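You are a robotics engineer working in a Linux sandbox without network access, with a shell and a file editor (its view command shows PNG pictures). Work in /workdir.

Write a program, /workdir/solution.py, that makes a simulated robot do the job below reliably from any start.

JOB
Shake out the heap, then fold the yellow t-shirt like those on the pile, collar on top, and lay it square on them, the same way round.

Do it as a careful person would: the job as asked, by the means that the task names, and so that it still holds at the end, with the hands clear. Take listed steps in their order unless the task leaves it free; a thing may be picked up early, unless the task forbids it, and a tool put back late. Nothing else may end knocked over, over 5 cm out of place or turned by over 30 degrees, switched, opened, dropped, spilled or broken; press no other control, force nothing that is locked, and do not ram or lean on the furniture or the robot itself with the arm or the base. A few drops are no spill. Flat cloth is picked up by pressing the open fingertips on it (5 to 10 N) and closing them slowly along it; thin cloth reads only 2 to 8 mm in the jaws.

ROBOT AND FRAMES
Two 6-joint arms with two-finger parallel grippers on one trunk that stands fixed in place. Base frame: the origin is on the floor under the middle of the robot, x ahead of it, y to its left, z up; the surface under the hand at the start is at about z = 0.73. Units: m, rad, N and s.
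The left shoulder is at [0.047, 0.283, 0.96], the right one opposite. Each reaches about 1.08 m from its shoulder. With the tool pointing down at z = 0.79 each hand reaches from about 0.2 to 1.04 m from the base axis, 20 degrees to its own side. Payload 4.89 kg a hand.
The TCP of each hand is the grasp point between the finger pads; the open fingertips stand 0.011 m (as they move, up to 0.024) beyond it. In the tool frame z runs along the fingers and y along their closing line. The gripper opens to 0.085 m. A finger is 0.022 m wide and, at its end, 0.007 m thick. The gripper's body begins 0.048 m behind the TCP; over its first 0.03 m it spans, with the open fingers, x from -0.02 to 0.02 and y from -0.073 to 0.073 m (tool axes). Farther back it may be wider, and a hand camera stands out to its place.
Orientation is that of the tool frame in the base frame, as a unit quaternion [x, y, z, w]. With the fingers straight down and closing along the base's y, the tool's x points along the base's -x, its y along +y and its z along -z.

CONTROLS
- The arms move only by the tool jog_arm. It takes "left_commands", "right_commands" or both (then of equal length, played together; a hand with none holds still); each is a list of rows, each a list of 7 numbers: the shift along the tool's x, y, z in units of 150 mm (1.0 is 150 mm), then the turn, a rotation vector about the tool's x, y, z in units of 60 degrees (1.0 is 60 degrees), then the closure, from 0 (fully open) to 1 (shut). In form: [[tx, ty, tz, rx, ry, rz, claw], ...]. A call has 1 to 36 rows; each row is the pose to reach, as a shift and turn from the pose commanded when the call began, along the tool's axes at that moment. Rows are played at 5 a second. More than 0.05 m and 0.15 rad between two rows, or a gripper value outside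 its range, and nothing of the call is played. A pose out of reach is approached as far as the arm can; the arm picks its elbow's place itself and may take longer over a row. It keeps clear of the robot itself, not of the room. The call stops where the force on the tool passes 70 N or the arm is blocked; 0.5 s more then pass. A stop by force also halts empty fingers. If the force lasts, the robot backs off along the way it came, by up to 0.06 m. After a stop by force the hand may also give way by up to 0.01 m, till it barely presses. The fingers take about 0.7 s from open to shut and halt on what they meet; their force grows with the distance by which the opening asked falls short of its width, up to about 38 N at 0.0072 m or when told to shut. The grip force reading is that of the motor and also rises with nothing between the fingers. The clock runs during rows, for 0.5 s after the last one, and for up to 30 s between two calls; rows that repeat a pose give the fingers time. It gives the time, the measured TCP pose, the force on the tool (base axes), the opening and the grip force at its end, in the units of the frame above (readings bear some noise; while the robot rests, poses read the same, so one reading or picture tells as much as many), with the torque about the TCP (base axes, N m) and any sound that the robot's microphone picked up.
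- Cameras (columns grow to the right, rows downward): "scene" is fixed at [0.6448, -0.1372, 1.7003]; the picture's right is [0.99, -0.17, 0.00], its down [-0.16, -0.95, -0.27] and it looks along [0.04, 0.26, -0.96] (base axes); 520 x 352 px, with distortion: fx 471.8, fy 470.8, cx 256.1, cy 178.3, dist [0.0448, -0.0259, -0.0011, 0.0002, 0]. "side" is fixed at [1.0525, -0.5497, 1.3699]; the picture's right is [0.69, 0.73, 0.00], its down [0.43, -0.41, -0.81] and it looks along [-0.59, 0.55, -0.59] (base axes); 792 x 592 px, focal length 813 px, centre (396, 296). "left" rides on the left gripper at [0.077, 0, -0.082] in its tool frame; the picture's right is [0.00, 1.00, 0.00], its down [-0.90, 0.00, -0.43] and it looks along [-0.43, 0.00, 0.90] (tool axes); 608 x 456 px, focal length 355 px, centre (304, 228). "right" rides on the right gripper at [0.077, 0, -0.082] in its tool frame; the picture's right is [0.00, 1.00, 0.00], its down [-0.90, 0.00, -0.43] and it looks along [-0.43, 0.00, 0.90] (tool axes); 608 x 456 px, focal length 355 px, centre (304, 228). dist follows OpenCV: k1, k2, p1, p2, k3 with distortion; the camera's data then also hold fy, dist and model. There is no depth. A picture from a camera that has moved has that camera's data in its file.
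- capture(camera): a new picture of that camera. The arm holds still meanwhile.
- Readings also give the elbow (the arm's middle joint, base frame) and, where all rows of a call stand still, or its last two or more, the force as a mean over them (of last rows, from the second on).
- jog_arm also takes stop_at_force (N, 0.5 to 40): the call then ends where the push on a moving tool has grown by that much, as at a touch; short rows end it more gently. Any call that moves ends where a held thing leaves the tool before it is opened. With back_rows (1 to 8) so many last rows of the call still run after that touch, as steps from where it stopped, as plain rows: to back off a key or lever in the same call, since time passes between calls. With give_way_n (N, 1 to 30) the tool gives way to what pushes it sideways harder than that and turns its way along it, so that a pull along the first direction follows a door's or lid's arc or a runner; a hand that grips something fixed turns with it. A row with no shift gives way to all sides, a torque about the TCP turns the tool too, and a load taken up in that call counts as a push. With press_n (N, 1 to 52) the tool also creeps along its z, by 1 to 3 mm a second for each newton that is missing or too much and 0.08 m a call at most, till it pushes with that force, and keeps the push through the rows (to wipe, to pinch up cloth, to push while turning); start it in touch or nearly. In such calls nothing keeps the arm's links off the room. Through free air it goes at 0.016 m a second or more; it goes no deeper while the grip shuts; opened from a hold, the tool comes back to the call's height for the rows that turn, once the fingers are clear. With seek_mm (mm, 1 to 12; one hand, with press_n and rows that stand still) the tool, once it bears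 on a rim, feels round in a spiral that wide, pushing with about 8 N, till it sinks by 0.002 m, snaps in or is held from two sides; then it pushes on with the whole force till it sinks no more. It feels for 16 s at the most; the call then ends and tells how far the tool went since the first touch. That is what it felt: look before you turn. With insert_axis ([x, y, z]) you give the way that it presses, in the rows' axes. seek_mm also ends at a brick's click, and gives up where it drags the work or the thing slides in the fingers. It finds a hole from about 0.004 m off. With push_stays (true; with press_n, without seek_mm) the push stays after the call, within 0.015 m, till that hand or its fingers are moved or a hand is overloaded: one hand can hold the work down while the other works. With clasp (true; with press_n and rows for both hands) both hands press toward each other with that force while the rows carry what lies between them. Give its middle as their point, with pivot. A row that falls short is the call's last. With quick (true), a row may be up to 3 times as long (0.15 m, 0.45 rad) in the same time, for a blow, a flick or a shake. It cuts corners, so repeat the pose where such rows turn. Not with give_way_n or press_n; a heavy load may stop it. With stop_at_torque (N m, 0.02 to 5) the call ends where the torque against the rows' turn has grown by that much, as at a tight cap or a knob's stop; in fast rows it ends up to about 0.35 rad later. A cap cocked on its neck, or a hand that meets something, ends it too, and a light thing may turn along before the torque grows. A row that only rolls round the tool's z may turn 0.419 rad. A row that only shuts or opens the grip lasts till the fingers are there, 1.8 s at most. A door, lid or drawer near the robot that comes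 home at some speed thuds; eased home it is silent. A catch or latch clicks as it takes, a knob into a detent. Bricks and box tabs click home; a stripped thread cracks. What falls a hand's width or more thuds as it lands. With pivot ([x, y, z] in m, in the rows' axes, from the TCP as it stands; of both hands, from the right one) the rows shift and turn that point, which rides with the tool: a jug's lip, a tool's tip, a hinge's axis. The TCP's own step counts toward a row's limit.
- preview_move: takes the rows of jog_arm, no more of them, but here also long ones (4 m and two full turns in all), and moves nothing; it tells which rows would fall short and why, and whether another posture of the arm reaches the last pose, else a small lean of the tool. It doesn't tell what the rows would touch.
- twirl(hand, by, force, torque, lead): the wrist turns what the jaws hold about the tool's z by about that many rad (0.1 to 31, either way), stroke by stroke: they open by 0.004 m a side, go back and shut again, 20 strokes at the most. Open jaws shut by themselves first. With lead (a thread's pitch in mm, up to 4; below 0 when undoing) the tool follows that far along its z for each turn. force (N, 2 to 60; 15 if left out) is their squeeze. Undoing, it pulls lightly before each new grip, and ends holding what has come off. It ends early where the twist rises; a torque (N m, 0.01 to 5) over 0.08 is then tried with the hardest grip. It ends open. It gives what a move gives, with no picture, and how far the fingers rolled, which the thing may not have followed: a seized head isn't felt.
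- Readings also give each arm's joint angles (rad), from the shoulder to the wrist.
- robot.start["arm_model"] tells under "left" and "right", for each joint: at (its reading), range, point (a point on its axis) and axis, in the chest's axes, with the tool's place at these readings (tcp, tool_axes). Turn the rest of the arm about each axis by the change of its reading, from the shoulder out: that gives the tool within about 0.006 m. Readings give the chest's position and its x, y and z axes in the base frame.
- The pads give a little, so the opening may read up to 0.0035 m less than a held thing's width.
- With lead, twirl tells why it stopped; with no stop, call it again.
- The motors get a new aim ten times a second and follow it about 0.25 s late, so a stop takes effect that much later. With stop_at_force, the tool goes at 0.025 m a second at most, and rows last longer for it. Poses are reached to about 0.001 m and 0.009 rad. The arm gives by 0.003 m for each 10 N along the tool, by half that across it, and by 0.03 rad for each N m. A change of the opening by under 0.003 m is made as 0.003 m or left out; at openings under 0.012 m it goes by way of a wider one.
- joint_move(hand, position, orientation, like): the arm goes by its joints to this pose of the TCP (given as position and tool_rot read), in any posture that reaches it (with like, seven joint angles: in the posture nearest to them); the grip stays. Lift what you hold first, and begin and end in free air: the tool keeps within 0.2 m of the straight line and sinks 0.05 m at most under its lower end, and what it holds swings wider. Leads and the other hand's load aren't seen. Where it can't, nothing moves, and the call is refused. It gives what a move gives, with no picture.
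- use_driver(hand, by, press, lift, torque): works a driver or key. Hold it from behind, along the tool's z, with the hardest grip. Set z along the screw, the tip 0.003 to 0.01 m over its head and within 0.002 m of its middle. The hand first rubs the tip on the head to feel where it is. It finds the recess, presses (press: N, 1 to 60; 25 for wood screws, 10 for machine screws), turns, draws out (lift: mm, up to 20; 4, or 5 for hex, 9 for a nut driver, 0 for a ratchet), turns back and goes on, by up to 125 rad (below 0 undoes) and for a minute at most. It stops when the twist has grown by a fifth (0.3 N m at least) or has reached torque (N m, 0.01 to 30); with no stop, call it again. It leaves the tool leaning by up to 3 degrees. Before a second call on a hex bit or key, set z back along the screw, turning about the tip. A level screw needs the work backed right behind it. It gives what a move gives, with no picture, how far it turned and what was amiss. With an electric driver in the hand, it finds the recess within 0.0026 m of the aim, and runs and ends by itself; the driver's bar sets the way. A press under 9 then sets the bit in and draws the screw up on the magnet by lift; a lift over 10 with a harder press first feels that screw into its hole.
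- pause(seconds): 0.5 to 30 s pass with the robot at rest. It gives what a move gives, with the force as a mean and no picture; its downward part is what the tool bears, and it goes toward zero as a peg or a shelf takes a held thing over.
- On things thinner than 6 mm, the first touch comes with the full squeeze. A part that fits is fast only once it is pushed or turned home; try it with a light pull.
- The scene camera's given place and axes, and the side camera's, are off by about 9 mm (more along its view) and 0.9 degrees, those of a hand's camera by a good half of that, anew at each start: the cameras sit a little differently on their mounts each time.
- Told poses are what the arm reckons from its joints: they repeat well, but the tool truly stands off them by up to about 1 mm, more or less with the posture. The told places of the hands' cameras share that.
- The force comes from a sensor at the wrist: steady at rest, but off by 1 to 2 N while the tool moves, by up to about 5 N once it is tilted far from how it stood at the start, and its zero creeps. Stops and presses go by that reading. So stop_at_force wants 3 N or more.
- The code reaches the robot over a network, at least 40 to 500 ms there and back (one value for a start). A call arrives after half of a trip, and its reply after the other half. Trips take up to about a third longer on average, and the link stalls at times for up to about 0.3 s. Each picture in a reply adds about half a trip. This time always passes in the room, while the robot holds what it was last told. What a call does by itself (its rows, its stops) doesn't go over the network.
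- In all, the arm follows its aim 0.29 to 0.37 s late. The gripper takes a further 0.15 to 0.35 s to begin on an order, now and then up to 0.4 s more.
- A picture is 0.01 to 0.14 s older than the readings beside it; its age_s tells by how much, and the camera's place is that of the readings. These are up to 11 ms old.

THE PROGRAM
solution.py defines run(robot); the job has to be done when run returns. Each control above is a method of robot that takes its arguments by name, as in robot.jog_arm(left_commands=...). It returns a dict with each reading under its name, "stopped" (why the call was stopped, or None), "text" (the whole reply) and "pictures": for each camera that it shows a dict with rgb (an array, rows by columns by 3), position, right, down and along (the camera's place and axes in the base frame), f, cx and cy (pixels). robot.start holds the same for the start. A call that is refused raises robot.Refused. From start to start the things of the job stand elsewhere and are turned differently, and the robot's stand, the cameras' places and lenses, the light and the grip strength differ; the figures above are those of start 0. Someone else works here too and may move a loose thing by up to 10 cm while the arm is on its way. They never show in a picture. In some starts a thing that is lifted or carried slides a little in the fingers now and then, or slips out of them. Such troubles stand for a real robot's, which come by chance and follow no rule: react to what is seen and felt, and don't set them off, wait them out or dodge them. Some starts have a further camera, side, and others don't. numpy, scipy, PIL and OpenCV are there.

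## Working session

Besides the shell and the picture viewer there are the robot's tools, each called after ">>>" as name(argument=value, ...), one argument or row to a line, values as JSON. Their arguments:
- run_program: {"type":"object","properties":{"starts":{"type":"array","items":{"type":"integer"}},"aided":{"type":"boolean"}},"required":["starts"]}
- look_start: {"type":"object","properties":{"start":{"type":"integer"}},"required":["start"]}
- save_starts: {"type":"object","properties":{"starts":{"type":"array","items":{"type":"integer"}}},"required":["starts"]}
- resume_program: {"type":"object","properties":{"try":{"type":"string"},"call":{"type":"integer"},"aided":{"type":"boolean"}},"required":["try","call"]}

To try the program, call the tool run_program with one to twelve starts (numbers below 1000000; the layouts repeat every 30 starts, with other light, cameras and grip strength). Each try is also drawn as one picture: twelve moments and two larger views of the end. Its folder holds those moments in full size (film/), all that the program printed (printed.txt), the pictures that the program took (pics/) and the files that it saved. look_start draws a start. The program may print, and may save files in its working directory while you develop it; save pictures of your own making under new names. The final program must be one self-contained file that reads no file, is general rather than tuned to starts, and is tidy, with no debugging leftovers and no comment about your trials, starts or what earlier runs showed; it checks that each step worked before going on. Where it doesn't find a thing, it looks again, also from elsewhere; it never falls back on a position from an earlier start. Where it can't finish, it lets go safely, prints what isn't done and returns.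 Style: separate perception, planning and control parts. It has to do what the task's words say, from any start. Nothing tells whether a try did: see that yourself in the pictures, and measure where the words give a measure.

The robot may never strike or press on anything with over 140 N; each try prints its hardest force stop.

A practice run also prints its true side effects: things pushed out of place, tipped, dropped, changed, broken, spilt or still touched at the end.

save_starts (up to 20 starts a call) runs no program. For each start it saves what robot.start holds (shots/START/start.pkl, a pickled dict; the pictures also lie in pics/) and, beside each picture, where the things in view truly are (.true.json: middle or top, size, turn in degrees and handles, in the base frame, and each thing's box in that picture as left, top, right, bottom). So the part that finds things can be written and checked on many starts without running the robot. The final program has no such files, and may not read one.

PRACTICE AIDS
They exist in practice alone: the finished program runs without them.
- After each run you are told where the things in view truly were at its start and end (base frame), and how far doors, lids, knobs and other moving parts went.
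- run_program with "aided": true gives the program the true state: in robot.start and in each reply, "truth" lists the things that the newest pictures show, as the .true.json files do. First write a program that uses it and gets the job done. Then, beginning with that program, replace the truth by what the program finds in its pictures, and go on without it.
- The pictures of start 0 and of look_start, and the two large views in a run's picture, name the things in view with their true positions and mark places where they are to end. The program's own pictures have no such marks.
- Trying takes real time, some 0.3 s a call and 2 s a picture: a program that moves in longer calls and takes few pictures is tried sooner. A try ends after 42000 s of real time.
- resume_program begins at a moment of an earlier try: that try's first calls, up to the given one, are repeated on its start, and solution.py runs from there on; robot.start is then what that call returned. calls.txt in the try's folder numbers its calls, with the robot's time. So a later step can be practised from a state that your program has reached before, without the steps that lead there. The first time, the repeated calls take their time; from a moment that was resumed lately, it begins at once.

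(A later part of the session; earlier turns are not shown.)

```bash
cd /workdir; cat src/a_geom.py src/dev.py src/d_plan.py
```

```text
"""Shakes out a heaped T-shirt, folds it and lays it on the pile of folded ones."""
import itertools
import math

import cv2
import numpy as np
from scipy import ndimage
from scipy.optimize import least_squares
from scipy.spatial.transform import Rotation

SIDES = ("left", "right")
OUTWARD = {"left": 1.0, "right": -1.0}
TABLE = 0.73
WIDE_OPEN = 0.085


class Trouble(Exception):
    """A step cannot be done or did not work."""


# ---------------------------------------------------------------- geometry
#
# A hand's pose is a row of eight numbers: the place of the fingertips (x, y, height of their
# lowest point over the table), yaw, pitch about the closing line, roll, the gap between the
# open fingers, and whether they are shut.

X, Y, H, YAW, PITCH, ROLL, GAP, SHUT = range(8)
FINGERS_DOWN = np.diag([-1.0, 1.0, -1.0])


def vec(*values):
    return np.array(values, float)


def length(v):
    return np.linalg.norm(v, axis=-1)


def unit(v):
    return v / np.maximum(length(v), 1e-9)[..., None]


def heading(v):
    return math.atan2(v[1], v[0])


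def direction(angle):
    return vec(math.cos(angle), math.sin(angle))


def left_of(v):
    return vec(-v[1], v[0])


def wrap(angle):
    return (angle + math.pi) % (2 * math.pi) - math.pi


def pose(xy, height, yaw=0.0, pitch=0.0, roll=0.0, gap=WIDE_OPEN, shut=False):
    return vec(xy[0], xy[1], height, yaw, pitch, roll, gap, shut)


def tip_offset(rot, gap):
    """From the TCP to the place that a pose names."""
    ahead = 0.024 - 0.057 * (1 - np.sqrt(1 - ((gap / 2 - 0.006) / 0.057) ** 2))
    offset = rot[..., 2] * np.asarray(ahead)[..., None]
    offset[..., 2] -= TABLE + 0.011 * abs(rot[..., 2, 0]) + (gap / 2 + 0.007) * abs(rot[..., 2, 1])
    return offset


def frames(poses):
    """TCP positions and tool rotations of poses."""
    angles = poses[..., [YAW, ROLL, PITCH]] * vec(1, 1, -1)
    rot = Rotation.from_euler("ZXY", angles.reshape(-1, 3)).as_matrix() @ FINGERS_DOWN
    rot = rot.reshape(poses.shape[:-1] + (3, 3))
    return poses[..., :3] - tip_offset(rot, poses[..., GAP]), rot


def pose_of(tcp, rot, like):
    """The pose of a measured tool frame, with the grip and the full turns of `like`."""
    yaw, roll, pitch = Rotation.from_matrix(rot @ FINGERS_DOWN).as_euler("ZXY")
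    place = tcp + tip_offset(rot, like[GAP])
    return vec(*place, like[YAW] + wrap(yaw - like[YAW]), -pitch, roll, like[GAP], like[SHUT])


def subdivide(ways, step, turn):
    """Fills in poses so that no hand shifts or turns by more than this between two of them."""
    out = {side: [way[0]] for side, way in ways.items()}
    for i in range(1, len(next(iter(ways.values())))):
        legs = {side: way[i] - way[i - 1] for side, way in ways.items()}
        turns = [length(leg[YAW:GAP]) for leg in legs.values()]
        shifts = [length(leg[:YAW]) for leg in legs.values()]
        count = max(1, math.ceil(max(max(shifts) / step, max(turns) / turn) - 1e-6))
        for side, leg in legs.items():
            for k in range(1, count + 1):
                between = ways[side][i - 1] + leg * k / count
                between[SHUT] = ways[side][i][SHUT]
                out[side].append(between)
    return {side: np.array(way) for side, way in out.items()}


import json, time, pickle, os
IDS = {5654: 0, 6040: 1, 5521: 2, 6331: 3, 6543: 4, 5426: 5, 6374: 6, 6185: 7, 5497: 8, 6056: 9, 6564: 10, 6791: 11, 6858: 12, 5162: 13, 6817: 14, 5617: 15, 6449: 16, 6005: 17, 5604: 18, 5408: 19, 5510: 20, 5704: 21, 5434: 22, 6013: 23, 6452: 24, 5969: 25, 5997: 26, 6542: 27, 4992: 28, 6894: 29}
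DEV = dict(calls=0, t=time.time(), truth=None, tag="", pics=0)
def start_id(robot):
    x = robot.start["left_position"][0] * 1e4
    return IDS[min(IDS, key=lambda k: abs(k - x))]
def log(*a):
    with open("log.txt", "a") as f:
        print(*[np.round(v, 4).tolist() if isinstance(v, (np.ndarray, float)) else v for v in a], file=f)
def log_tag(tag):
    DEV["tag"] = tag
def log_move(h, part):
    DEV["calls"] += 1
    r = h.reading
    notes = sorted({l for l in r["text"].split("\n") if not l.startswith(("left_", "right_", "clock", "chest", "left joints", "right joints"))})
    log("#%d t=%.1f %s %d rows %.0fs" % (DEV["calls"], r["clock"], DEV["tag"], len(next(iter(part.values()))), time.time() - DEV["t"]),
        *["%s%s f%s o%.4f" % (s[0], np.round(h.measured(s, w[-1])[:6], 3).tolist(), np.round(h.force(s), 0).tolist(), h.opening(s)) for s, w in part.items()], *notes)
    DEV["t"] = time.time()
def log_picture(r, cam, rd={}):
    DEV["calls"] += 1
    DEV["pics"] += 1
    DEV["truth"] = r.get("truth")
    t = [x for x in r.get("truth") or [] if x["name"].startswith("yellow")]
    log("#%d PIC %d %s %s" % (DEV["calls"], DEV["pics"], cam, DEV["tag"]), json.dumps({k: t[0][k] for k in ("own_corners", "neck", "lies_open", "top_z") if k in t[0]}) if t else "")
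    with open("pics.jsonl", "a") as f:
        print(json.dumps(dict(call=DEV["calls"], cam=cam, tag=DEV["tag"], truth=r.get("truth"), tcp=list(rd.get(cam + "_position", [])), rot=list(rd.get(cam + "_tool_rot", [])))), file=f)
def log_shot(robot, cam):
    try:
        log_picture(robot.capture(camera=cam), cam)
    except robot.Refused:
        pass
def true(name):
    return [x for x in DEV["truth"] if x["name"].startswith(name)]

# ---------------------------------------------------------------- planning: the cloth's ways

HOVER = 0.075


def pinch(xy, closing, gap, height=0.0, pitch=0.0, roll=0.0, hover=HOVER):
    """Down onto the cloth with open fingers, which then shut along the direction `closing`."""
    down = pose(xy, height, heading(closing) - math.pi / 2, pitch, roll, gap)
    way = [down + rise * np.eye(8)[H] for rise in (hover, 0.022, 0.006, 0.0, 0.0)]
    return way + [down + np.eye(8)[SHUT]]


def release(last, back=0.03):
    """Opens the fingers and draws them off the cloth along their own line."""
    opened = last * (1 - np.eye(8)[SHUT])
    drawn = opened.copy()
    drawn[:YAW] -= back * frames(last)[1][:, 2]
    return [opened, drawn, drawn + 0.06 * np.eye(8)[H]]


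def taut(middle, angle, half, height, pitch, roll=0.0, gap=0.03):
    """Two hands that face each other with the cloth between them, which trails toward `angle`."""
    across = left_of(direction(angle))
    return [pose(middle + sign * half * across, height, angle - sign * math.pi / 2, pitch, sign * roll, gap, True)
            for sign in (1, -1)]


def carried(first, second, stages):
    """The two hands' ways from their pinches through these stages to the release."""
    ways = [first + [stage[0] for stage in stages], second + [stage[1] for stage in stages]]
    return [way + release(way[-1]) for way in ways]


def shake_ways(ends, line, var):
    """Takes the heap by two ends, lifts and stretches it, and lays it with the held line at `line`."""
    grips = []
    for (tip, inward), (other, _) in (ends, ends[::-1]):
        if var["cuff"] == "old":
            grips.append(pinch(tip + 0.025 * inward, direction(heading(other - tip) + 0.39 + math.pi / 2), 0.055, 0, 0.25, hover=0.17))
        else:
            grips.append(pinch(tip + 0.022 * inward, left_of(inward), var["cuff"], -0.0005, 0.25, hover=0.17))
    middle = (ends[0][0] + ends[1][0]) / 2
    angle = heading(ends[0][0] - ends[1][0]) - math.pi / 2
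    half = 0.188
    stages = [taut(middle, angle, 0.11, 0.05, 0.3), taut(middle, angle / 2, 0.15, 0.18, 0.45),
              taut(line + vec(0.3, 0), 0, half, 0.37, 0.7),
              taut(line + vec(0.33, 0), 0, half, 0.29, 0.7), taut(line + vec(0.03, 0), 0, half, 0.03, 0.6),
              taut(line, 0, half, 0.012, 0.6)]
    return carried(*grips, stages)


def spread_ways(hem, foot, angle, drop=0.39):
    """Hangs the shirt up by its hem's corners and lays it down with the hem at `foot`, facing `angle`."""
    across = unit(hem[0] - hem[1])
    inward, half = left_of(across), length(hem[0] - hem[1]) / 2 - 0.011
    grips = [pinch(corner + 0.028 * inward - sign * 0.011 * across, -sign * inward, 0.04, -0.0005, 0.3)
             for corner, sign in zip(hem, (1, -1))]
    start, middle, ahead = heading(-inward), hem.mean(0), direction(angle)
    angle = start + wrap(angle - start)
    line = foot - 0.025 * ahead
    stages = [taut(middle + 0.04 * inward, start, half, 0.04, 0.3), taut(middle + 0.12 * inward, start, half, 0.2, 0.4),
              taut((middle + 0.25 * inward + line - drop * ahead) / 2, start + 0.35 * (angle - start), half, drop + 0.03, 0.4),
              taut(line - (drop - 0.02) * ahead, angle, half, drop + 0.04, 0.4), taut(line - (drop - 0.01) * ahead, angle, half, drop - 0.01, 0.4),
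              taut(line - 0.04 * ahead, angle, half, 0.04, 0.4), taut(line, angle, half, 0.006, 0.3)]
    return carried(*grips, stages)


def fold_way(edge, toward, depth, inset, gap, press, land, tilt, arch, pitch=0.0, points=6):
    """Pinches an edge and lays it over, so that the crease comes `depth` in from it."""
    way = pinch(edge + inset * toward, toward, gap, press, pitch)
    flap = depth - inset - gap / 2
    for part in np.arange(1, points + 1) / points:
        angle = math.pi * part
        xy = edge + toward * (inset + flap * (1 - math.cos(angle)))
        height = arch * flap * math.sin(angle) + land * part
        way.append(pose(xy, height, way[0][YAW], pitch, -tilt * part ** 1.5, 0.022, True))
    return way + release(way[-1])


def side_fold_ways(shirt, blob, sign, half_width, var):
    """Lays one side of the shirt, with its sleeve, onto its back."""
    toward = -sign * shirt.across
    foot = -shirt.length / 2
    rim = shirt.local(blob.rim) * vec(1, sign)
    corner = np.percentile(rim[abs(rim[:, 1] - shirt.width / 2 + 0.025) < 0.015, 0], 3) + 0.016
    outward = direction(math.pi / 2 - var["alpha"])
    reach = rim @ outward
    sleeve = rim[reach > reach.max() - 0.004].mean(0)[0] - 0.012 * outward[0] * 1.5
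    ways = []
    for along, press, facing in ((max(corner, foot + 0.01), -0.001, 1), (sleeve, 0.0, -1)):
        out = extent(shirt, blob, along, sign, 0.008)
        ways.append(fold_way(shirt.at(along, sign * out), toward, out - half_width + var.get("more", 0.0), var["inset"], var["gap"], press,
                             0.008 if facing > 0 else 0.012, var["tilt"], var["arch"], 0.2 * facing * sign))
    return ways


def cross_fold_ways(strip, blob, size, var):
    """Lays one end of the strip over the other, so that the collar's part gets this length."""
    end = var["cross"] or -1
    toward = -end * strip.axis
    depth = size + 0.006 if end > 0 else strip.length - size - 0.006
    rim = strip.local(blob.rim) * vec(end, 1)
    ways = []
    for sign in (1, -1) if var["cross"] else (0,):
        across = sign * (strip.width / 2 - 0.018)
        out = np.percentile(rim[(abs(rim[:, 1] - across) < 0.008) & (rim[:, 0] > 0), 0], 50)
        ways.append(fold_way(strip.at(end * out, across), toward, depth + out - strip.length / 2, var["xinset"], var["xgap"], 0.0,
                             0.018, 0.7, var["xarch"], -0.3 * sign * end, 8))
    return ways


def stack_way(packet, face_up, pile, var):
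    """Takes the packet with one hand and lays it on the pile."""
    kind, flip = var["carry"], 1 if face_up else -1
    spot = {"end": vec(-1, 0), "corner": vec(-1, -flip), "side": vec(0, -1)}[kind]
    into = unit(-spot)
    grip = spot * vec(packet.length, packet.width) / 2 + into * (var["tinset"] + (0.012 if kind == "corner" else 0))
    closing = into[0] * packet.axis + into[1] * packet.across
    start = packet.at(*grip)
    way = pinch(start, closing, var["tgap"], -0.001, 0.0, var["troll"])
    trail = into[0] * pile.axis + flip * into[1] * pile.across
    goal = pile.at(grip[0], flip * grip[1])
    span = length(spot * vec(packet.length, packet.width)) - 0.02
    yaw, turn = way[0][YAW], wrap(heading(flip * trail) - heading(closing))
    top, hang, high = pile.height, span + 0.04, var.get("high", 1.0)
    if high < 1:
        stages = [(start, 0.04, 0, 0.75), (start + 0.1 * high * closing, top + high * span, 0, 0.75),
                  (goal + trail * (span + 0.12), top + high * span, 1, 0.75), (goal + trail * span * 0.5, top + high * span, 1, 0.75)]
    else:
        stages = [(start + 0.01 * closing, 0.04, 0, var["troll"]), (start + 0.8 * span * closing, hang, 0, 0),
                  (start + 0.8 * span * closing, top + hang, 0, 0),
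                  (goal + trail * (span + 0.01), top + hang, 1, 0), (goal + trail * span, top + span + 0.005, 1, 0.1 * flip),
                  (goal + trail * span * 0.45, top + 0.6 * span, 1, 0.5 * flip)]
    stages += [(goal + trail * 0.02, top + 0.04, 1, 0.75 * flip), (goal, top + 0.002, 1, 0.75 * flip)]
    way += [pose(xy, height, yaw + part * turn, 0, roll, 0.03, True) for xy, height, part, roll in stages]
    return [way + release(way[-1], 0.045)]
```

```bash
cd /workdir; cat src/x_fold.py src/e_control.py
```

```text
PILE_VIEWS = ((0.45, -1.3, -0.05, 0.25, 0.0), (0.3, -0.3, 0.5, 0.35, 0.3), (0.3, 0.3, -0.4, 0.2, -0.3), (0.47, 1.57, -0.05, 0.35, 0.25))

class Job:
    def __init__(self, robot):
        self.robot, self.hands, self.mount = robot, Hands(robot), np.zeros(6)

    def view_from(self, goal, y=None):
        self.hands.travel({"right": goal, "left": parked("left", goal[Y] if y is None else y)})
        return View(self.hands.picture(), self.mount)

    def look(self, xy, size, height=0.004, yaws=(0.0, 1.57)):
        view = self.view_from(plan_look(xy, size / 0.76, yaws), xy[1])
        return view, common_blob([view], xy, height, 0.36)

    def handle(self, ways, sides=SIDES, at_top=None, step=0.035):
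        hands = self.hands
        price, plan = plan_hands(ways, hands.now, sides)
        log("price", price)
        hands.travel({s: w[0] for s, w in plan.items()})
        way = plan["right"]
        shut = np.flatnonzero(way[:, SHUT])
        cut = lambda a, b: {s: w[a:b] for s, w in plan.items()}
        hands.play(cut(1, shut[0] + 1))
        at = shut[0] + 1
        if at_top:
            top = int(np.argmax(way[:, H] > way[:, H].max() - 1e-6)) + 1
            hands.play(cut(at, top))
            at_top()
            at = top
        hands.play(cut(at, None), step)

    def run(self, var):
        hands = self.hands
        log_tag("survey")
        views = [self.view_from(pose((0.48, -0.6), 0.5, 0, -0.05), 0.1)]
        xy = max(yellow_blobs(views[0], Chart((0.7, -0.4), 0.75, 0.004), 0.04), key=lambda b: b.fill).centre
        for distance, yaw, pitch, up, aside in PILE_VIEWS:
            views.append(self.view_from(plan_look(xy, distance, (yaw,), pitch, up, aside), 0.1))
        cal = views[1:] + views[:1]
        self.mount, height, worst = calibrate(cal, xy, 0.04)
        pile = pile_top(cal, xy, height)
        log("pile", pile.centre, heading(pile.axis), pile.length, pile.width, height, worst, self.mount)
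        views.append(self.view_from(pose((0.5, -0.08), 0.5, 0, -0.05), 0.1))
        table = table_top([views[0], views[-1]], pile)
        heap = max((b for b in yellow_blobs(views[-1], Chart((0.7, -0.1), 0.6, 0.004), 0.02) if length(b.centre - pile.centre) > 0.2), key=lambda b: b.area).centre
        log_tag("heap")
        two = [self.view_from(plan_look(heap, 0.42, (0.4,), -0.15, 0.25, aside), heap[1]) for aside in (0.2, -0.1)]
        blob = common_blob(two, heap, 0.004)
        x0, y0 = table[:, 0].min(), table[:, 1].max()
        log("table", x0, y0)
        ends = sorted(farthest_ends(blob), key=lambda e: -e[0][1])
        line = vec(max(x0 + 0.08, 0.42), min(y0 - 0.27, 0.05))

        def shake():
            top = dict(hands.now)
            hands.play({s: [top[s] + dz * np.eye(8)[H] for dz in (-0.06, 0.03, -0.06, 0.03, 0, 0)] for s in SIDES}, 0.14, quick=True)

        log_tag("S1")
        self.handle(shake_ways(ends, line, var), at_top=shake, step=0.04)
        view, blob = self.look(line + vec(0.14, 0), 0.42, yaws=(0.0,))
        hem = find_hem(blob, vec(1, 0))
        log("hem", hem)
        foot, angle = vec(max(x0 + 0.25, 0.62), min(y0 - 0.04, 0.15)), math.pi / 2
        log_tag("S2")
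        self.handle(spread_ways(hem, foot, angle), step=0.04)
        view, blob = self.look(foot - 0.2 * direction(angle), 0.5)
        shirt = spread_shirt(blob, find_hem(blob, direction(angle)))
        log("shirt", shirt.centre, heading(shirt.axis), shirt.length, shirt.width, blob.area)
        log_tag("F1")
        self.handle(side_fold_ways(shirt, blob, -1, pile.width / 2, var))
        old = blob.rim[shirt.local(blob.rim)[:, 1] > 0.0][::4]
        view, blob = self.look(shirt.at(0, 0.05), 0.42)
        shirt = follow(shirt, old, blob)
        log("shirt", shirt.centre, heading(shirt.axis), [round(extent(shirt, blob, u, -1), 3) for u in (-0.18, -0.1, 0, 0.1, 0.15)])
        log_tag("F2")
        self.handle(side_fold_ways(shirt, blob, 1, pile.width / 2, var))
        view, blob = self.look(shirt.centre, 0.36, 0.008, (0.0,))
        strip = straight_sides(blob.rim, shirt.axis)
        log("strip", strip.centre, heading(strip.axis), strip.length, strip.width, blob.fill)
        log_tag("X")
        self.handle(cross_fold_ways(strip, blob, pile.length, var), SIDES if var["cross"] else ("right",), step=0.04)
        face_up = var["cross"] > 0
        axis = -strip.axis if face_up else strip.axis
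        view, blob = self.look(strip.at(-0.12 if face_up else 0.09), 0.33, 0.012)
        packet = straight_sides(blob.rim, axis)
        log("packet", packet.centre, heading(packet.axis), packet.length, packet.width, blob.fill)
        log_tag("T")
        self.handle(stack_way(packet, face_up, pile, var), ("right",), lambda: log_shot(self.robot, "side"), 0.035)
        view, blob = self.look(pile.centre, 0.36, height + 0.01)
        self.view_from(plan_look(pile.centre, 0.4, (0.0,), 0.45))

FA = dict(inset=0.022, gap=0.03, tilt=0.7, arch=0.9, alpha=0.4)
FB = dict(inset=0.008, gap=0.04, tilt=0.7, arch=0.9, alpha=0.4)
FC = dict(inset=0.015, gap=0.03, tilt=0.2, arch=1.0, alpha=0.7)
FD = dict(inset=0.010, gap=0.03, tilt=0.7, arch=0.65, alpha=0.15)
XA, XB = dict(xinset=0.024, xgap=0.035), dict(xinset=0.008, xgap=0.045)
TA, TB = dict(tinset=0.012, tgap=0.055, troll=0.5), dict(tinset=0.012, tgap=0.055, troll=0.0)
VARS = {
    3: dict(cuff=0.04, **FA, cross=1, xarch=0.6, **XA, carry="end", **TA),
    7: dict(cuff="old", **FB, cross=1, xarch=0.6, **XB, carry="corner", **TA),
    8: dict(cuff=0.04, **FC, cross=1, xarch=0.4, **XA, carry="side", **TA),
    13: dict(cuff=0.045, **FD, cross=1, xarch=0.8, **XB, carry="end", high=0.3, **TA),
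    14: dict(cuff="old", **FA, cross=-1, xarch=0.7, **XB, carry="end", **TB),
    15: dict(cuff=0.04, **FB, cross=-1, xarch=0.7, **XA, carry="end", **TA),
    20: dict(cuff=0.045, **FC, cross=-1, xarch=0.5, **XB, carry="corner", **TB),
    23: dict(cuff="old", **FD, cross=0, xarch=0.7, **XA, carry="end", **TB),
    24: dict(cuff=0.04, **FA, cross=0, xarch=0.5, **XB, carry="end", **TA),
    25: dict(cuff=0.045, **FB, cross=1, xarch=0.6, **XA, carry="side", high=0.3, **TB),
    28: dict(cuff="old", **FC, cross=1, xarch=0.6, **XB, carry="corner", high=0.2, **TB),
    27: dict(cuff=0.04, **FD, cross=1, xarch=0.6, **XA, carry="end", **TB),
}

def run(robot):
    var = VARS[start_id(robot)]
    log("variant", var)
    Job(robot).run(var)

# ---------------------------------------------------------------- control

class Hands:
    """Plays ways of poses on the robot and keeps track of where the hands are."""

    def __init__(self, robot):
        self.robot = robot
        self.reading = robot.start
        self.now = {}
        for side in SIDES:
            holding = self.opening(side) < 0.01
            self.now[side] = self.measured(side, pose((0, 0), 0, gap=0.03 if holding else WIDE_OPEN, shut=holding))

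    def opening(self, side):
        return self.reading[side + "_opening"]

    def force(self, side):
        return vec(*self.reading[side + "_contact_force"])

    def measured(self, side, like):
        rot = Rotation.from_quat(self.reading[side + "_tool_rot"]).as_matrix()
        return pose_of(vec(*self.reading[side + "_position"]), rot, like)

    def commands(self, side, way):
        (start, *tcps), (turned, *rots) = frames(np.array([self.now[side], *way]))
        return [[*map(float, turned.T @ (tcp - start) / 0.15),
                 *map(float, Rotation.from_matrix(turned.T @ rot).as_rotvec() / (math.pi / 3)),
                 float(np.clip(1 - (1 - row[SHUT]) * row[GAP] / WIDE_OPEN, 0, 1))]
                for tcp, rot, row in zip(tcps, rots, way)]

    def play(self, ways, step=0.044, **options):
        """Moves the hands along their ways; tells whether they got to the end."""
        ways = {side: np.array([self.now[side], *way]) for side, way in ways.items()}
        rows = {side: way[1:] for side, way in subdivide(ways, step, 0.13).items()}
        for first in range(0, len(next(iter(rows.values()))), 36):
            part = {side: way[first:first + 36] for side, way in rows.items()}
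            commands = {side + "_commands": self.commands(side, way) for side, way in part.items()}
            self.reading = self.robot.jog_arm(**commands, **options)
            log_move(self, part)
            cut_short = bool(self.reading["stopped"]) or "hand out of reach" in self.reading["text"]
            for side, way in part.items():
                self.now[side] = way[-1].copy()
                actual = self.measured(side, way[-1])
                free = not way[-1, SHUT] and way[-1, H] > 0.09
                if cut_short or (free and length(actual[:YAW] - way[-1, :YAW]) > 0.002):
                    self.now[side] = actual
                if cut_short:
                    self.now[side][SHUT] = self.opening(side) < 0.014
            if cut_short:
                return False
        return True

    def travel(self, goals):
        """Takes the empty hands through free air to these poses."""
        for _ in range(3):
            if self.play(plan_travel(self.now, goals)):
                return
        raise Trouble("an arm does not get where it should")

    def picture(self, camera="right"):
        reply = self.robot.capture(camera=camera)
        log_picture(reply, camera, self.reading)
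        return {**reply["pictures"][camera], "tool": frames(self.measured(camera, self.now[camera]))}
```

```bash
cd /workdir; cat src/b_see.py src/b_see2.py
```

```text
# ---------------------------------------------------------------- perception: pictures

class Chart:
    """A square raster on a level plane; rows run along `axis`, columns to the left of it."""

    def __init__(self, centre, half, cell=0.002, axis=(1.0, 0.0)):
        self.centre, self.cell = np.asarray(centre[:2], float), cell
        self.axes = np.array([axis, left_of(axis)], float)
        self.middle = round(half / cell)
        self.points = self.place(np.moveaxis(np.indices((2 * self.middle + 1,) * 2), 0, -1))

    def place(self, cells):
        return self.centre + (cells - self.middle) * self.cell @ self.axes

    def cell_of(self, xy):
        return (xy - self.centre) @ self.axes.T / self.cell + self.middle


class View:
    """A picture of a hand's camera, with the camera's place corrected by `mount`."""

    def __init__(self, picture, mount=np.zeros(6)):
        self.picture = picture
        self.rgb = cv2.GaussianBlur(picture["rgb"].astype(np.float32), (0, 0), 0.7)
        self.focal, self.middle = picture["f"], vec(picture["cx"], picture["cy"])
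        self.remount(mount)
        red, green, blue = np.moveaxis(self.rgb, -1, 0)
        light = red + green + blue
        yellowness = (np.minimum(red, green) - blue) / (light + 12)
        self.yellow = (yellowness > 0.16) & (green > 0.66 * red)

    def remount(self, mount):
        told = np.array([self.picture[name] for name in ("right", "down", "along")], float)
        self.position = self.picture["position"] + mount[:3] @ told
        self.axes = Rotation.from_rotvec(mount[3:]).as_matrix().T @ told

    def project(self, points):
        seen = (points - self.position) @ self.axes.T
        return self.middle + self.focal * seen[..., :2] / np.maximum(seen[..., 2:], 1e-3)

    def pixels(self, xy, height):
        return self.project(np.concatenate([xy, np.full(xy.shape[:-1] + (1,), TABLE + height)], -1))

    def fingers(self):
        """Where the hand's own open fingers may hide the table."""
        tcp, rot = self.picture["tool"]
        mask = np.zeros(self.yellow.shape, np.uint8)
        for side in (-1, 1):
            for box in (((-0.011, 0.011), (0.042, 0.05), (-0.03, 0.011)),
                        ((-0.02, 0.02), (0.035, 0.075), (-0.07, -0.022))):
                corners = tcp + (np.array(list(itertools.product(*box))) * vec(1, side, 1)) @ rot.T
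                cv2.fillConvexPoly(mask, cv2.convexHull(self.project(corners).astype(np.int32)), 1)
        return grow(mask, 10) & ~self.yellow

    def ground(self, pixels, height):
        ray = (pixels - self.middle) / self.focal @ self.axes[:2] + self.axes[2]
        return self.position[:2] + ray[..., :2] * (TABLE + height - self.position[2]) / ray[..., 2:]

    def flat(self, image, chart, height):
        """The image as it would lie on the chart, at this height over the table."""
        where = np.clip(self.pixels(chart.points, height), -9, 9999).astype(np.float32)
        laid = cv2.remap(image.astype(np.float32), where, None, cv2.INTER_LINEAR)
        return laid > 0.5 if image.dtype == bool else laid


def disc(radius):
    return cv2.getStructuringElement(cv2.MORPH_ELLIPSE, (2 * radius + 1,) * 2)


def grow(mask, radius):
    return cv2.dilate(mask.astype(np.uint8), disc(radius)) > 0


def shrink(mask, radius):
    return cv2.erode(mask.astype(np.uint8), disc(radius)) > 0


def parts(mask, least=1):
    """The connected parts of a mask, the largest first."""
    labels, _ = ndimage.label(mask)
    sizes = np.bincount(labels.ravel())[1:]
    return (labels == i + 1 for i in np.argsort(-sizes) if sizes[i] >= least)


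def largest_parts(mask, count=1):
    return sum(itertools.islice(parts(mask), count), np.zeros(mask.shape, int)) > 0


def outline(mask, chart):
    contours, _ = cv2.findContours(mask.astype(np.uint8), cv2.RETR_EXTERNAL, cv2.CHAIN_APPROX_NONE)
    return chart.place(max(contours, key=len)[:, 0, ::-1].astype(float))


class Blob:
    """A patch of yellow cloth, laid out on a chart."""

    def __init__(self, mask, chart, whole=True):
        self.mask, self.chart, self.whole = mask, chart, whole
        self.points = chart.points[mask]
        self.centre = self.points.mean(0)
        self.area = len(self.points) * chart.cell ** 2
        self.rim = outline(mask, chart)
        _, (first, second), angle = cv2.minAreaRect((self.rim * 1000).astype(np.float32))
        self.axis = direction(math.radians(angle + (90 if second > first else 0)))
        self.length, self.width = max(first, second) / 1000, min(first, second) / 1000
        self.fill = self.area / max(self.length * self.width, 1e-6)


def yellow_blobs(view, chart, height):
    seen = view.flat(~view.fingers(), chart, height)
    cloth = grow(shrink(view.flat(view.yellow, chart, height), 1), 1)
    cloth = ndimage.binary_fill_holes(cloth)
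    return [Blob(part, chart, not (grow(part, 2) & ~seen).any())
            for part in parts(cloth, 0.004 / chart.cell ** 2)]


# ---------------------------------------------------------------- perception: the pile and the table

class Box:
    """A rectangle on the table: middle, direction of its length, length, width and height."""

    def __init__(self, centre, axis, size, height=0.0):
        self.centre, self.axis, self.height = centre, axis, height
        self.length, self.width = size
        self.across = left_of(axis)

    def at(self, along, across=0.0):
        return self.centre + along * self.axis + across * self.across

    def local(self, points):
        return (points - self.centre) @ np.array([self.axis, self.across]).T

    def corners(self, margin=0.0):
        return np.array([self.at(a * (self.length / 2 + margin), b * (self.width / 2 + margin))
                         for a, b in ((1, 1), (1, -1), (-1, -1), (-1, 1))])


def tint(rgb):
    """Red against green and blue, whatever the light's strength."""
    return np.ascontiguousarray(rgb[..., 0] / (rgb.sum(-1) + 10), np.float32)


def track_pattern(views, xy, height):
    """Finds the pattern that the first view shows round xy in each view; gives pixels and scores."""
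    small, large = Chart(xy, 0.05, 0.001), Chart(xy, 0.085, 0.001)
    pattern = tint(views[0].flat(views[0].rgb, small, height))
    pixels, scores = [], []
    for view in views:
        match = cv2.matchTemplate(tint(view.flat(view.rgb, large, height)), pattern, cv2.TM_CCOEFF_NORMED)
        peak = match > match.max() - 0.03
        cell = vec(*ndimage.center_of_mass((match - match.max() + 0.03) * peak))
        pixels.append(view.pixels(large.place(cell + small.middle), height))
        scores.append(match.max())
    return np.array(pixels), np.array(scores)


def calibrate(views, xy, height):
    """From views of the pile's top: the camera's error on its mount, the top's height, the misfit."""
    mount, spread = np.zeros(6), vec(0.005, 0.005, 0.005, 0.008, 0.008, 0.008)

    def misfit(guess):
        for view in views:
            view.remount(guess[:6])
        seen = np.array([view.project(guess[6:]) for view in views])
        return np.concatenate([(seen - pixels)[scores > 0.6].ravel() / 0.4, guess[:6] / spread])

    for _ in range(3):
        pixels, scores = track_pattern(views, xy, height)
        fit = least_squares(misfit, vec(*mount, *xy, TABLE + height), x_scale=0.01)
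        worst = 0.4 * abs(misfit(fit.x)[:-6]).max() if (scores > 0.6).sum() >= 4 else math.inf
        mount, xy, height = fit.x[:6], fit.x[6:8], float(np.clip(fit.x[8] - TABLE, 0, 0.2))
    return mount, height, worst


def straight_sides(rim, axis):
    """The rectangle through the middle stretches of an outline's sides, its length along about `axis`."""
    box = Box(rim.mean(0), axis, (0, 0))
    for _ in range(3):
        local = box.local(rim)
        low, high = local.min(0), local.max(0)
        local -= (low + high) / 2
        tilts, edges = [], np.zeros((2, 2))
        for normal, (end, sign) in itertools.product((0, 1), enumerate((-1, 1))):
            middle = abs(local[:, 1 - normal]) < 0.36 * (high - low)[1 - normal]
            side = local[middle & (sign * local[:, normal] > 0)]
            edges[normal, end] = sign * np.percentile(sign * side[:, normal], 60 if normal else 80)
            tilts.append(np.polyfit(side[:, 1 - normal], side[:, normal], 1)[0] * (1 if normal else -1))
        turn = math.atan(np.dot(tilts, (0.15, 0.15, 0.35, 0.35)))
        centre = box.at(*((low + high) / 2 + edges.mean(1)))
        box = Box(centre, direction(heading(box.axis) + turn), edges[:, 1] - edges[:, 0])
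    return box


def seam_strength(view, centre, axis, height):
    """How much stitching shows on the yellow cloth in a collar-sized field."""
    chart = Chart(centre, 0.05, 0.001, axis)
    shade = np.log(view.flat(view.rgb, chart, height)[..., 1] + 5)
    cloth = shrink(view.flat(view.yellow, chart, height), 6) & (abs(np.arange(101) - 50) < 18)[:, None]
    grooves = cv2.GaussianBlur(shade, (0, 0), 5) - cv2.GaussianBlur(shade, (0, 0), 1.2)
    return float(np.percentile(grooves[cloth], 95)) if cloth.sum() > 300 else 0.0


def collar_first(box, view):
    """The box turned so that its axis points to the end where the collar shows."""
    ends = [seam_strength(view, box.at(sign * (box.length / 2 - 0.02)), box.axis, box.height) for sign in (1, -1)]
    log("seams", np.array(ends))
    return Box(box.centre, box.axis * (1 if ends[0] >= ends[1] else -1), (box.length, box.width), box.height)


def common_blob(views, xy, height, half=0.3, cell=0.002):
    """The cloth round xy on which all views agree, or None."""
    chart = Chart(xy, half, cell)
    cloth, unseen = np.ones(chart.points.shape[:2], bool), np.ones(chart.points.shape[:2], bool)
    for view in views:
        seen = view.flat(~view.fingers(), chart, height)
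        cloth &= view.flat(view.yellow, chart, height) | ~seen
        unseen &= ~seen
    cloth = ndimage.binary_fill_holes(grow(shrink(cloth & ~unseen, 1), 1))
    blobs = [Blob(part, chart, not (grow(part, 2) & unseen).any()) for part in parts(cloth, 0.004 / cell ** 2)]
    return min(blobs, key=lambda blob: length(blob.centre - xy), default=None)


def pile_top(views, xy, height):
    """The top of the pile, with its axis toward the collar; None if it is not in full view."""
    blob = common_blob(views, xy, height - 0.008, 0.25, 0.001)
    if blob is None or not blob.whole or blob.fill < 0.84:
        return None
    box = straight_sides(blob.rim, blob.axis)
    box.height = height
    return collar_first(box, views[0])


def table_top(views, beside):
    """The outline of the surface that has the colour found round the box `beside`."""
    chart = Chart((0.7, -0.3), 0.9, 0.005)
    gap = (abs(beside.local(chart.points)) - vec(beside.length, beside.width) / 2).max(-1)
    top = np.zeros(gap.shape, bool)
    for view in views:
        rgb, seen = view.flat(view.rgb, chart, 0), view.flat(~view.fingers(), chart, 0)
        hue = rgb / (rgb.sum(-1, keepdims=True) + 1)
        known = seen & (shrink(top, 4) | ((gap > 0.06) & (gap < 0.1))) & ~view.flat(view.yellow, chart, 0)
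        if known.sum() > 50:
            top |= seen & (length(hue - np.median(hue[known], 0)) < 0.017)
    top = grow(largest_parts(shrink(top, 3)), 3)
    return cv2.convexHull(outline(top, chart).astype(np.float32))[:, 0]


# ---------------------------------------------------------------- perception: the shirt

def farthest_ends(blob):
    """The two corners of a heap that lie farthest apart, each with the way into the cloth from it."""
    hull = cv2.convexHull(blob.rim.astype(np.float32))[:, 0].astype(float)
    apart = length(hull[:, None] - hull)
    tips = hull[list(np.unravel_index(apart.argmax(), apart.shape))]
    return [(tip, unit(blob.points[length(blob.points - tip) < 0.04].mean(0) - tip)) for tip in tips]


def find_hem(blob, outward):
    """The ends of the straight edge that faces about this way, its left one first; or None."""
    best = None
    for angle in np.radians(np.arange(-40, 41, 1.0)):
        normal = direction(heading(outward) + angle)
        depth = blob.rim @ normal
        edge = blob.rim[depth > depth.max() - 0.012]
        if best is None or len(edge) > len(best[0]):
            best = (edge, normal)
    edge, normal = best
    slope = np.polyfit(edge @ left_of(normal), edge @ normal, 1)[0]
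    hem = Box(edge.mean(0), direction(heading(normal) - math.atan(slope)), (0, 0))
    rim = hem.local(blob.rim)
    near = rim[rim[:, 0] > -0.035]
    ends = []
    for sign in (1, -1):
        across = np.percentile(sign * near[:, 1], 97) * sign
        ends.append(hem.at(np.percentile(near[abs(near[:, 1] - across) < 0.035, 0], 90), across))
    return np.array(ends) if 0.26 < length(ends[0] - ends[1]) < 0.38 else None


def extent(box, blob, along, sign, band=0.012):
    """How far the cloth reaches to one side of the box's axis, at this place along it."""
    points = box.local(blob.rim)
    across = sign * points[abs(points[:, 0] - along) < band, 1]
    return float(np.median(across[across > across.max() - 0.03])) if len(across) else 0.0


def spread_shirt(blob, hem):
    """The body of a shirt that lies open, as a box whose axis runs from the hem to the collar."""
    foot, width = hem.mean(0), length(hem[0] - hem[1])
    box = Box(foot, left_of(unit(hem[0] - hem[1])), (0, 0))
    top = np.percentile(box.local(blob.rim)[:, 0], 96)
    stations = np.array([0.04, 0.1, 0.16, top - 0.04, top - 0.025])
    middles = [(extent(box, blob, u, 1, 0.004) - extent(box, blob, u, -1, 0.004)) / 2 for u in stations]
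    slope, offset = np.polyfit(stations, middles, 1)
    return Box(box.at(top / 2, offset + slope * top / 2), direction(heading(box.axis) + math.atan(slope)), (top, width))


def follow(box, old_rim, blob):
    """The box moved as these outline points have to move to lie on the blob's outline."""
    local = box.local(old_rim)
    for _ in range(15):
        points = box.centre + local @ np.array([box.axis, box.across])
        gaps = length(points[:, None] - blob.rim)
        good = gaps.min(1) <= np.percentile(gaps.min(1), 85)
        a, b = local[good], blob.rim[gaps.argmin(1)[good]]
        (c, s), (t, d) = (a - a.mean(0)).T @ (b - b.mean(0))
        axis = unit(vec(c + d, s - t))
        box = Box(b.mean(0) - a.mean(0) @ np.array([axis, left_of(axis)]), axis, (box.length, box.width))
    return box
```

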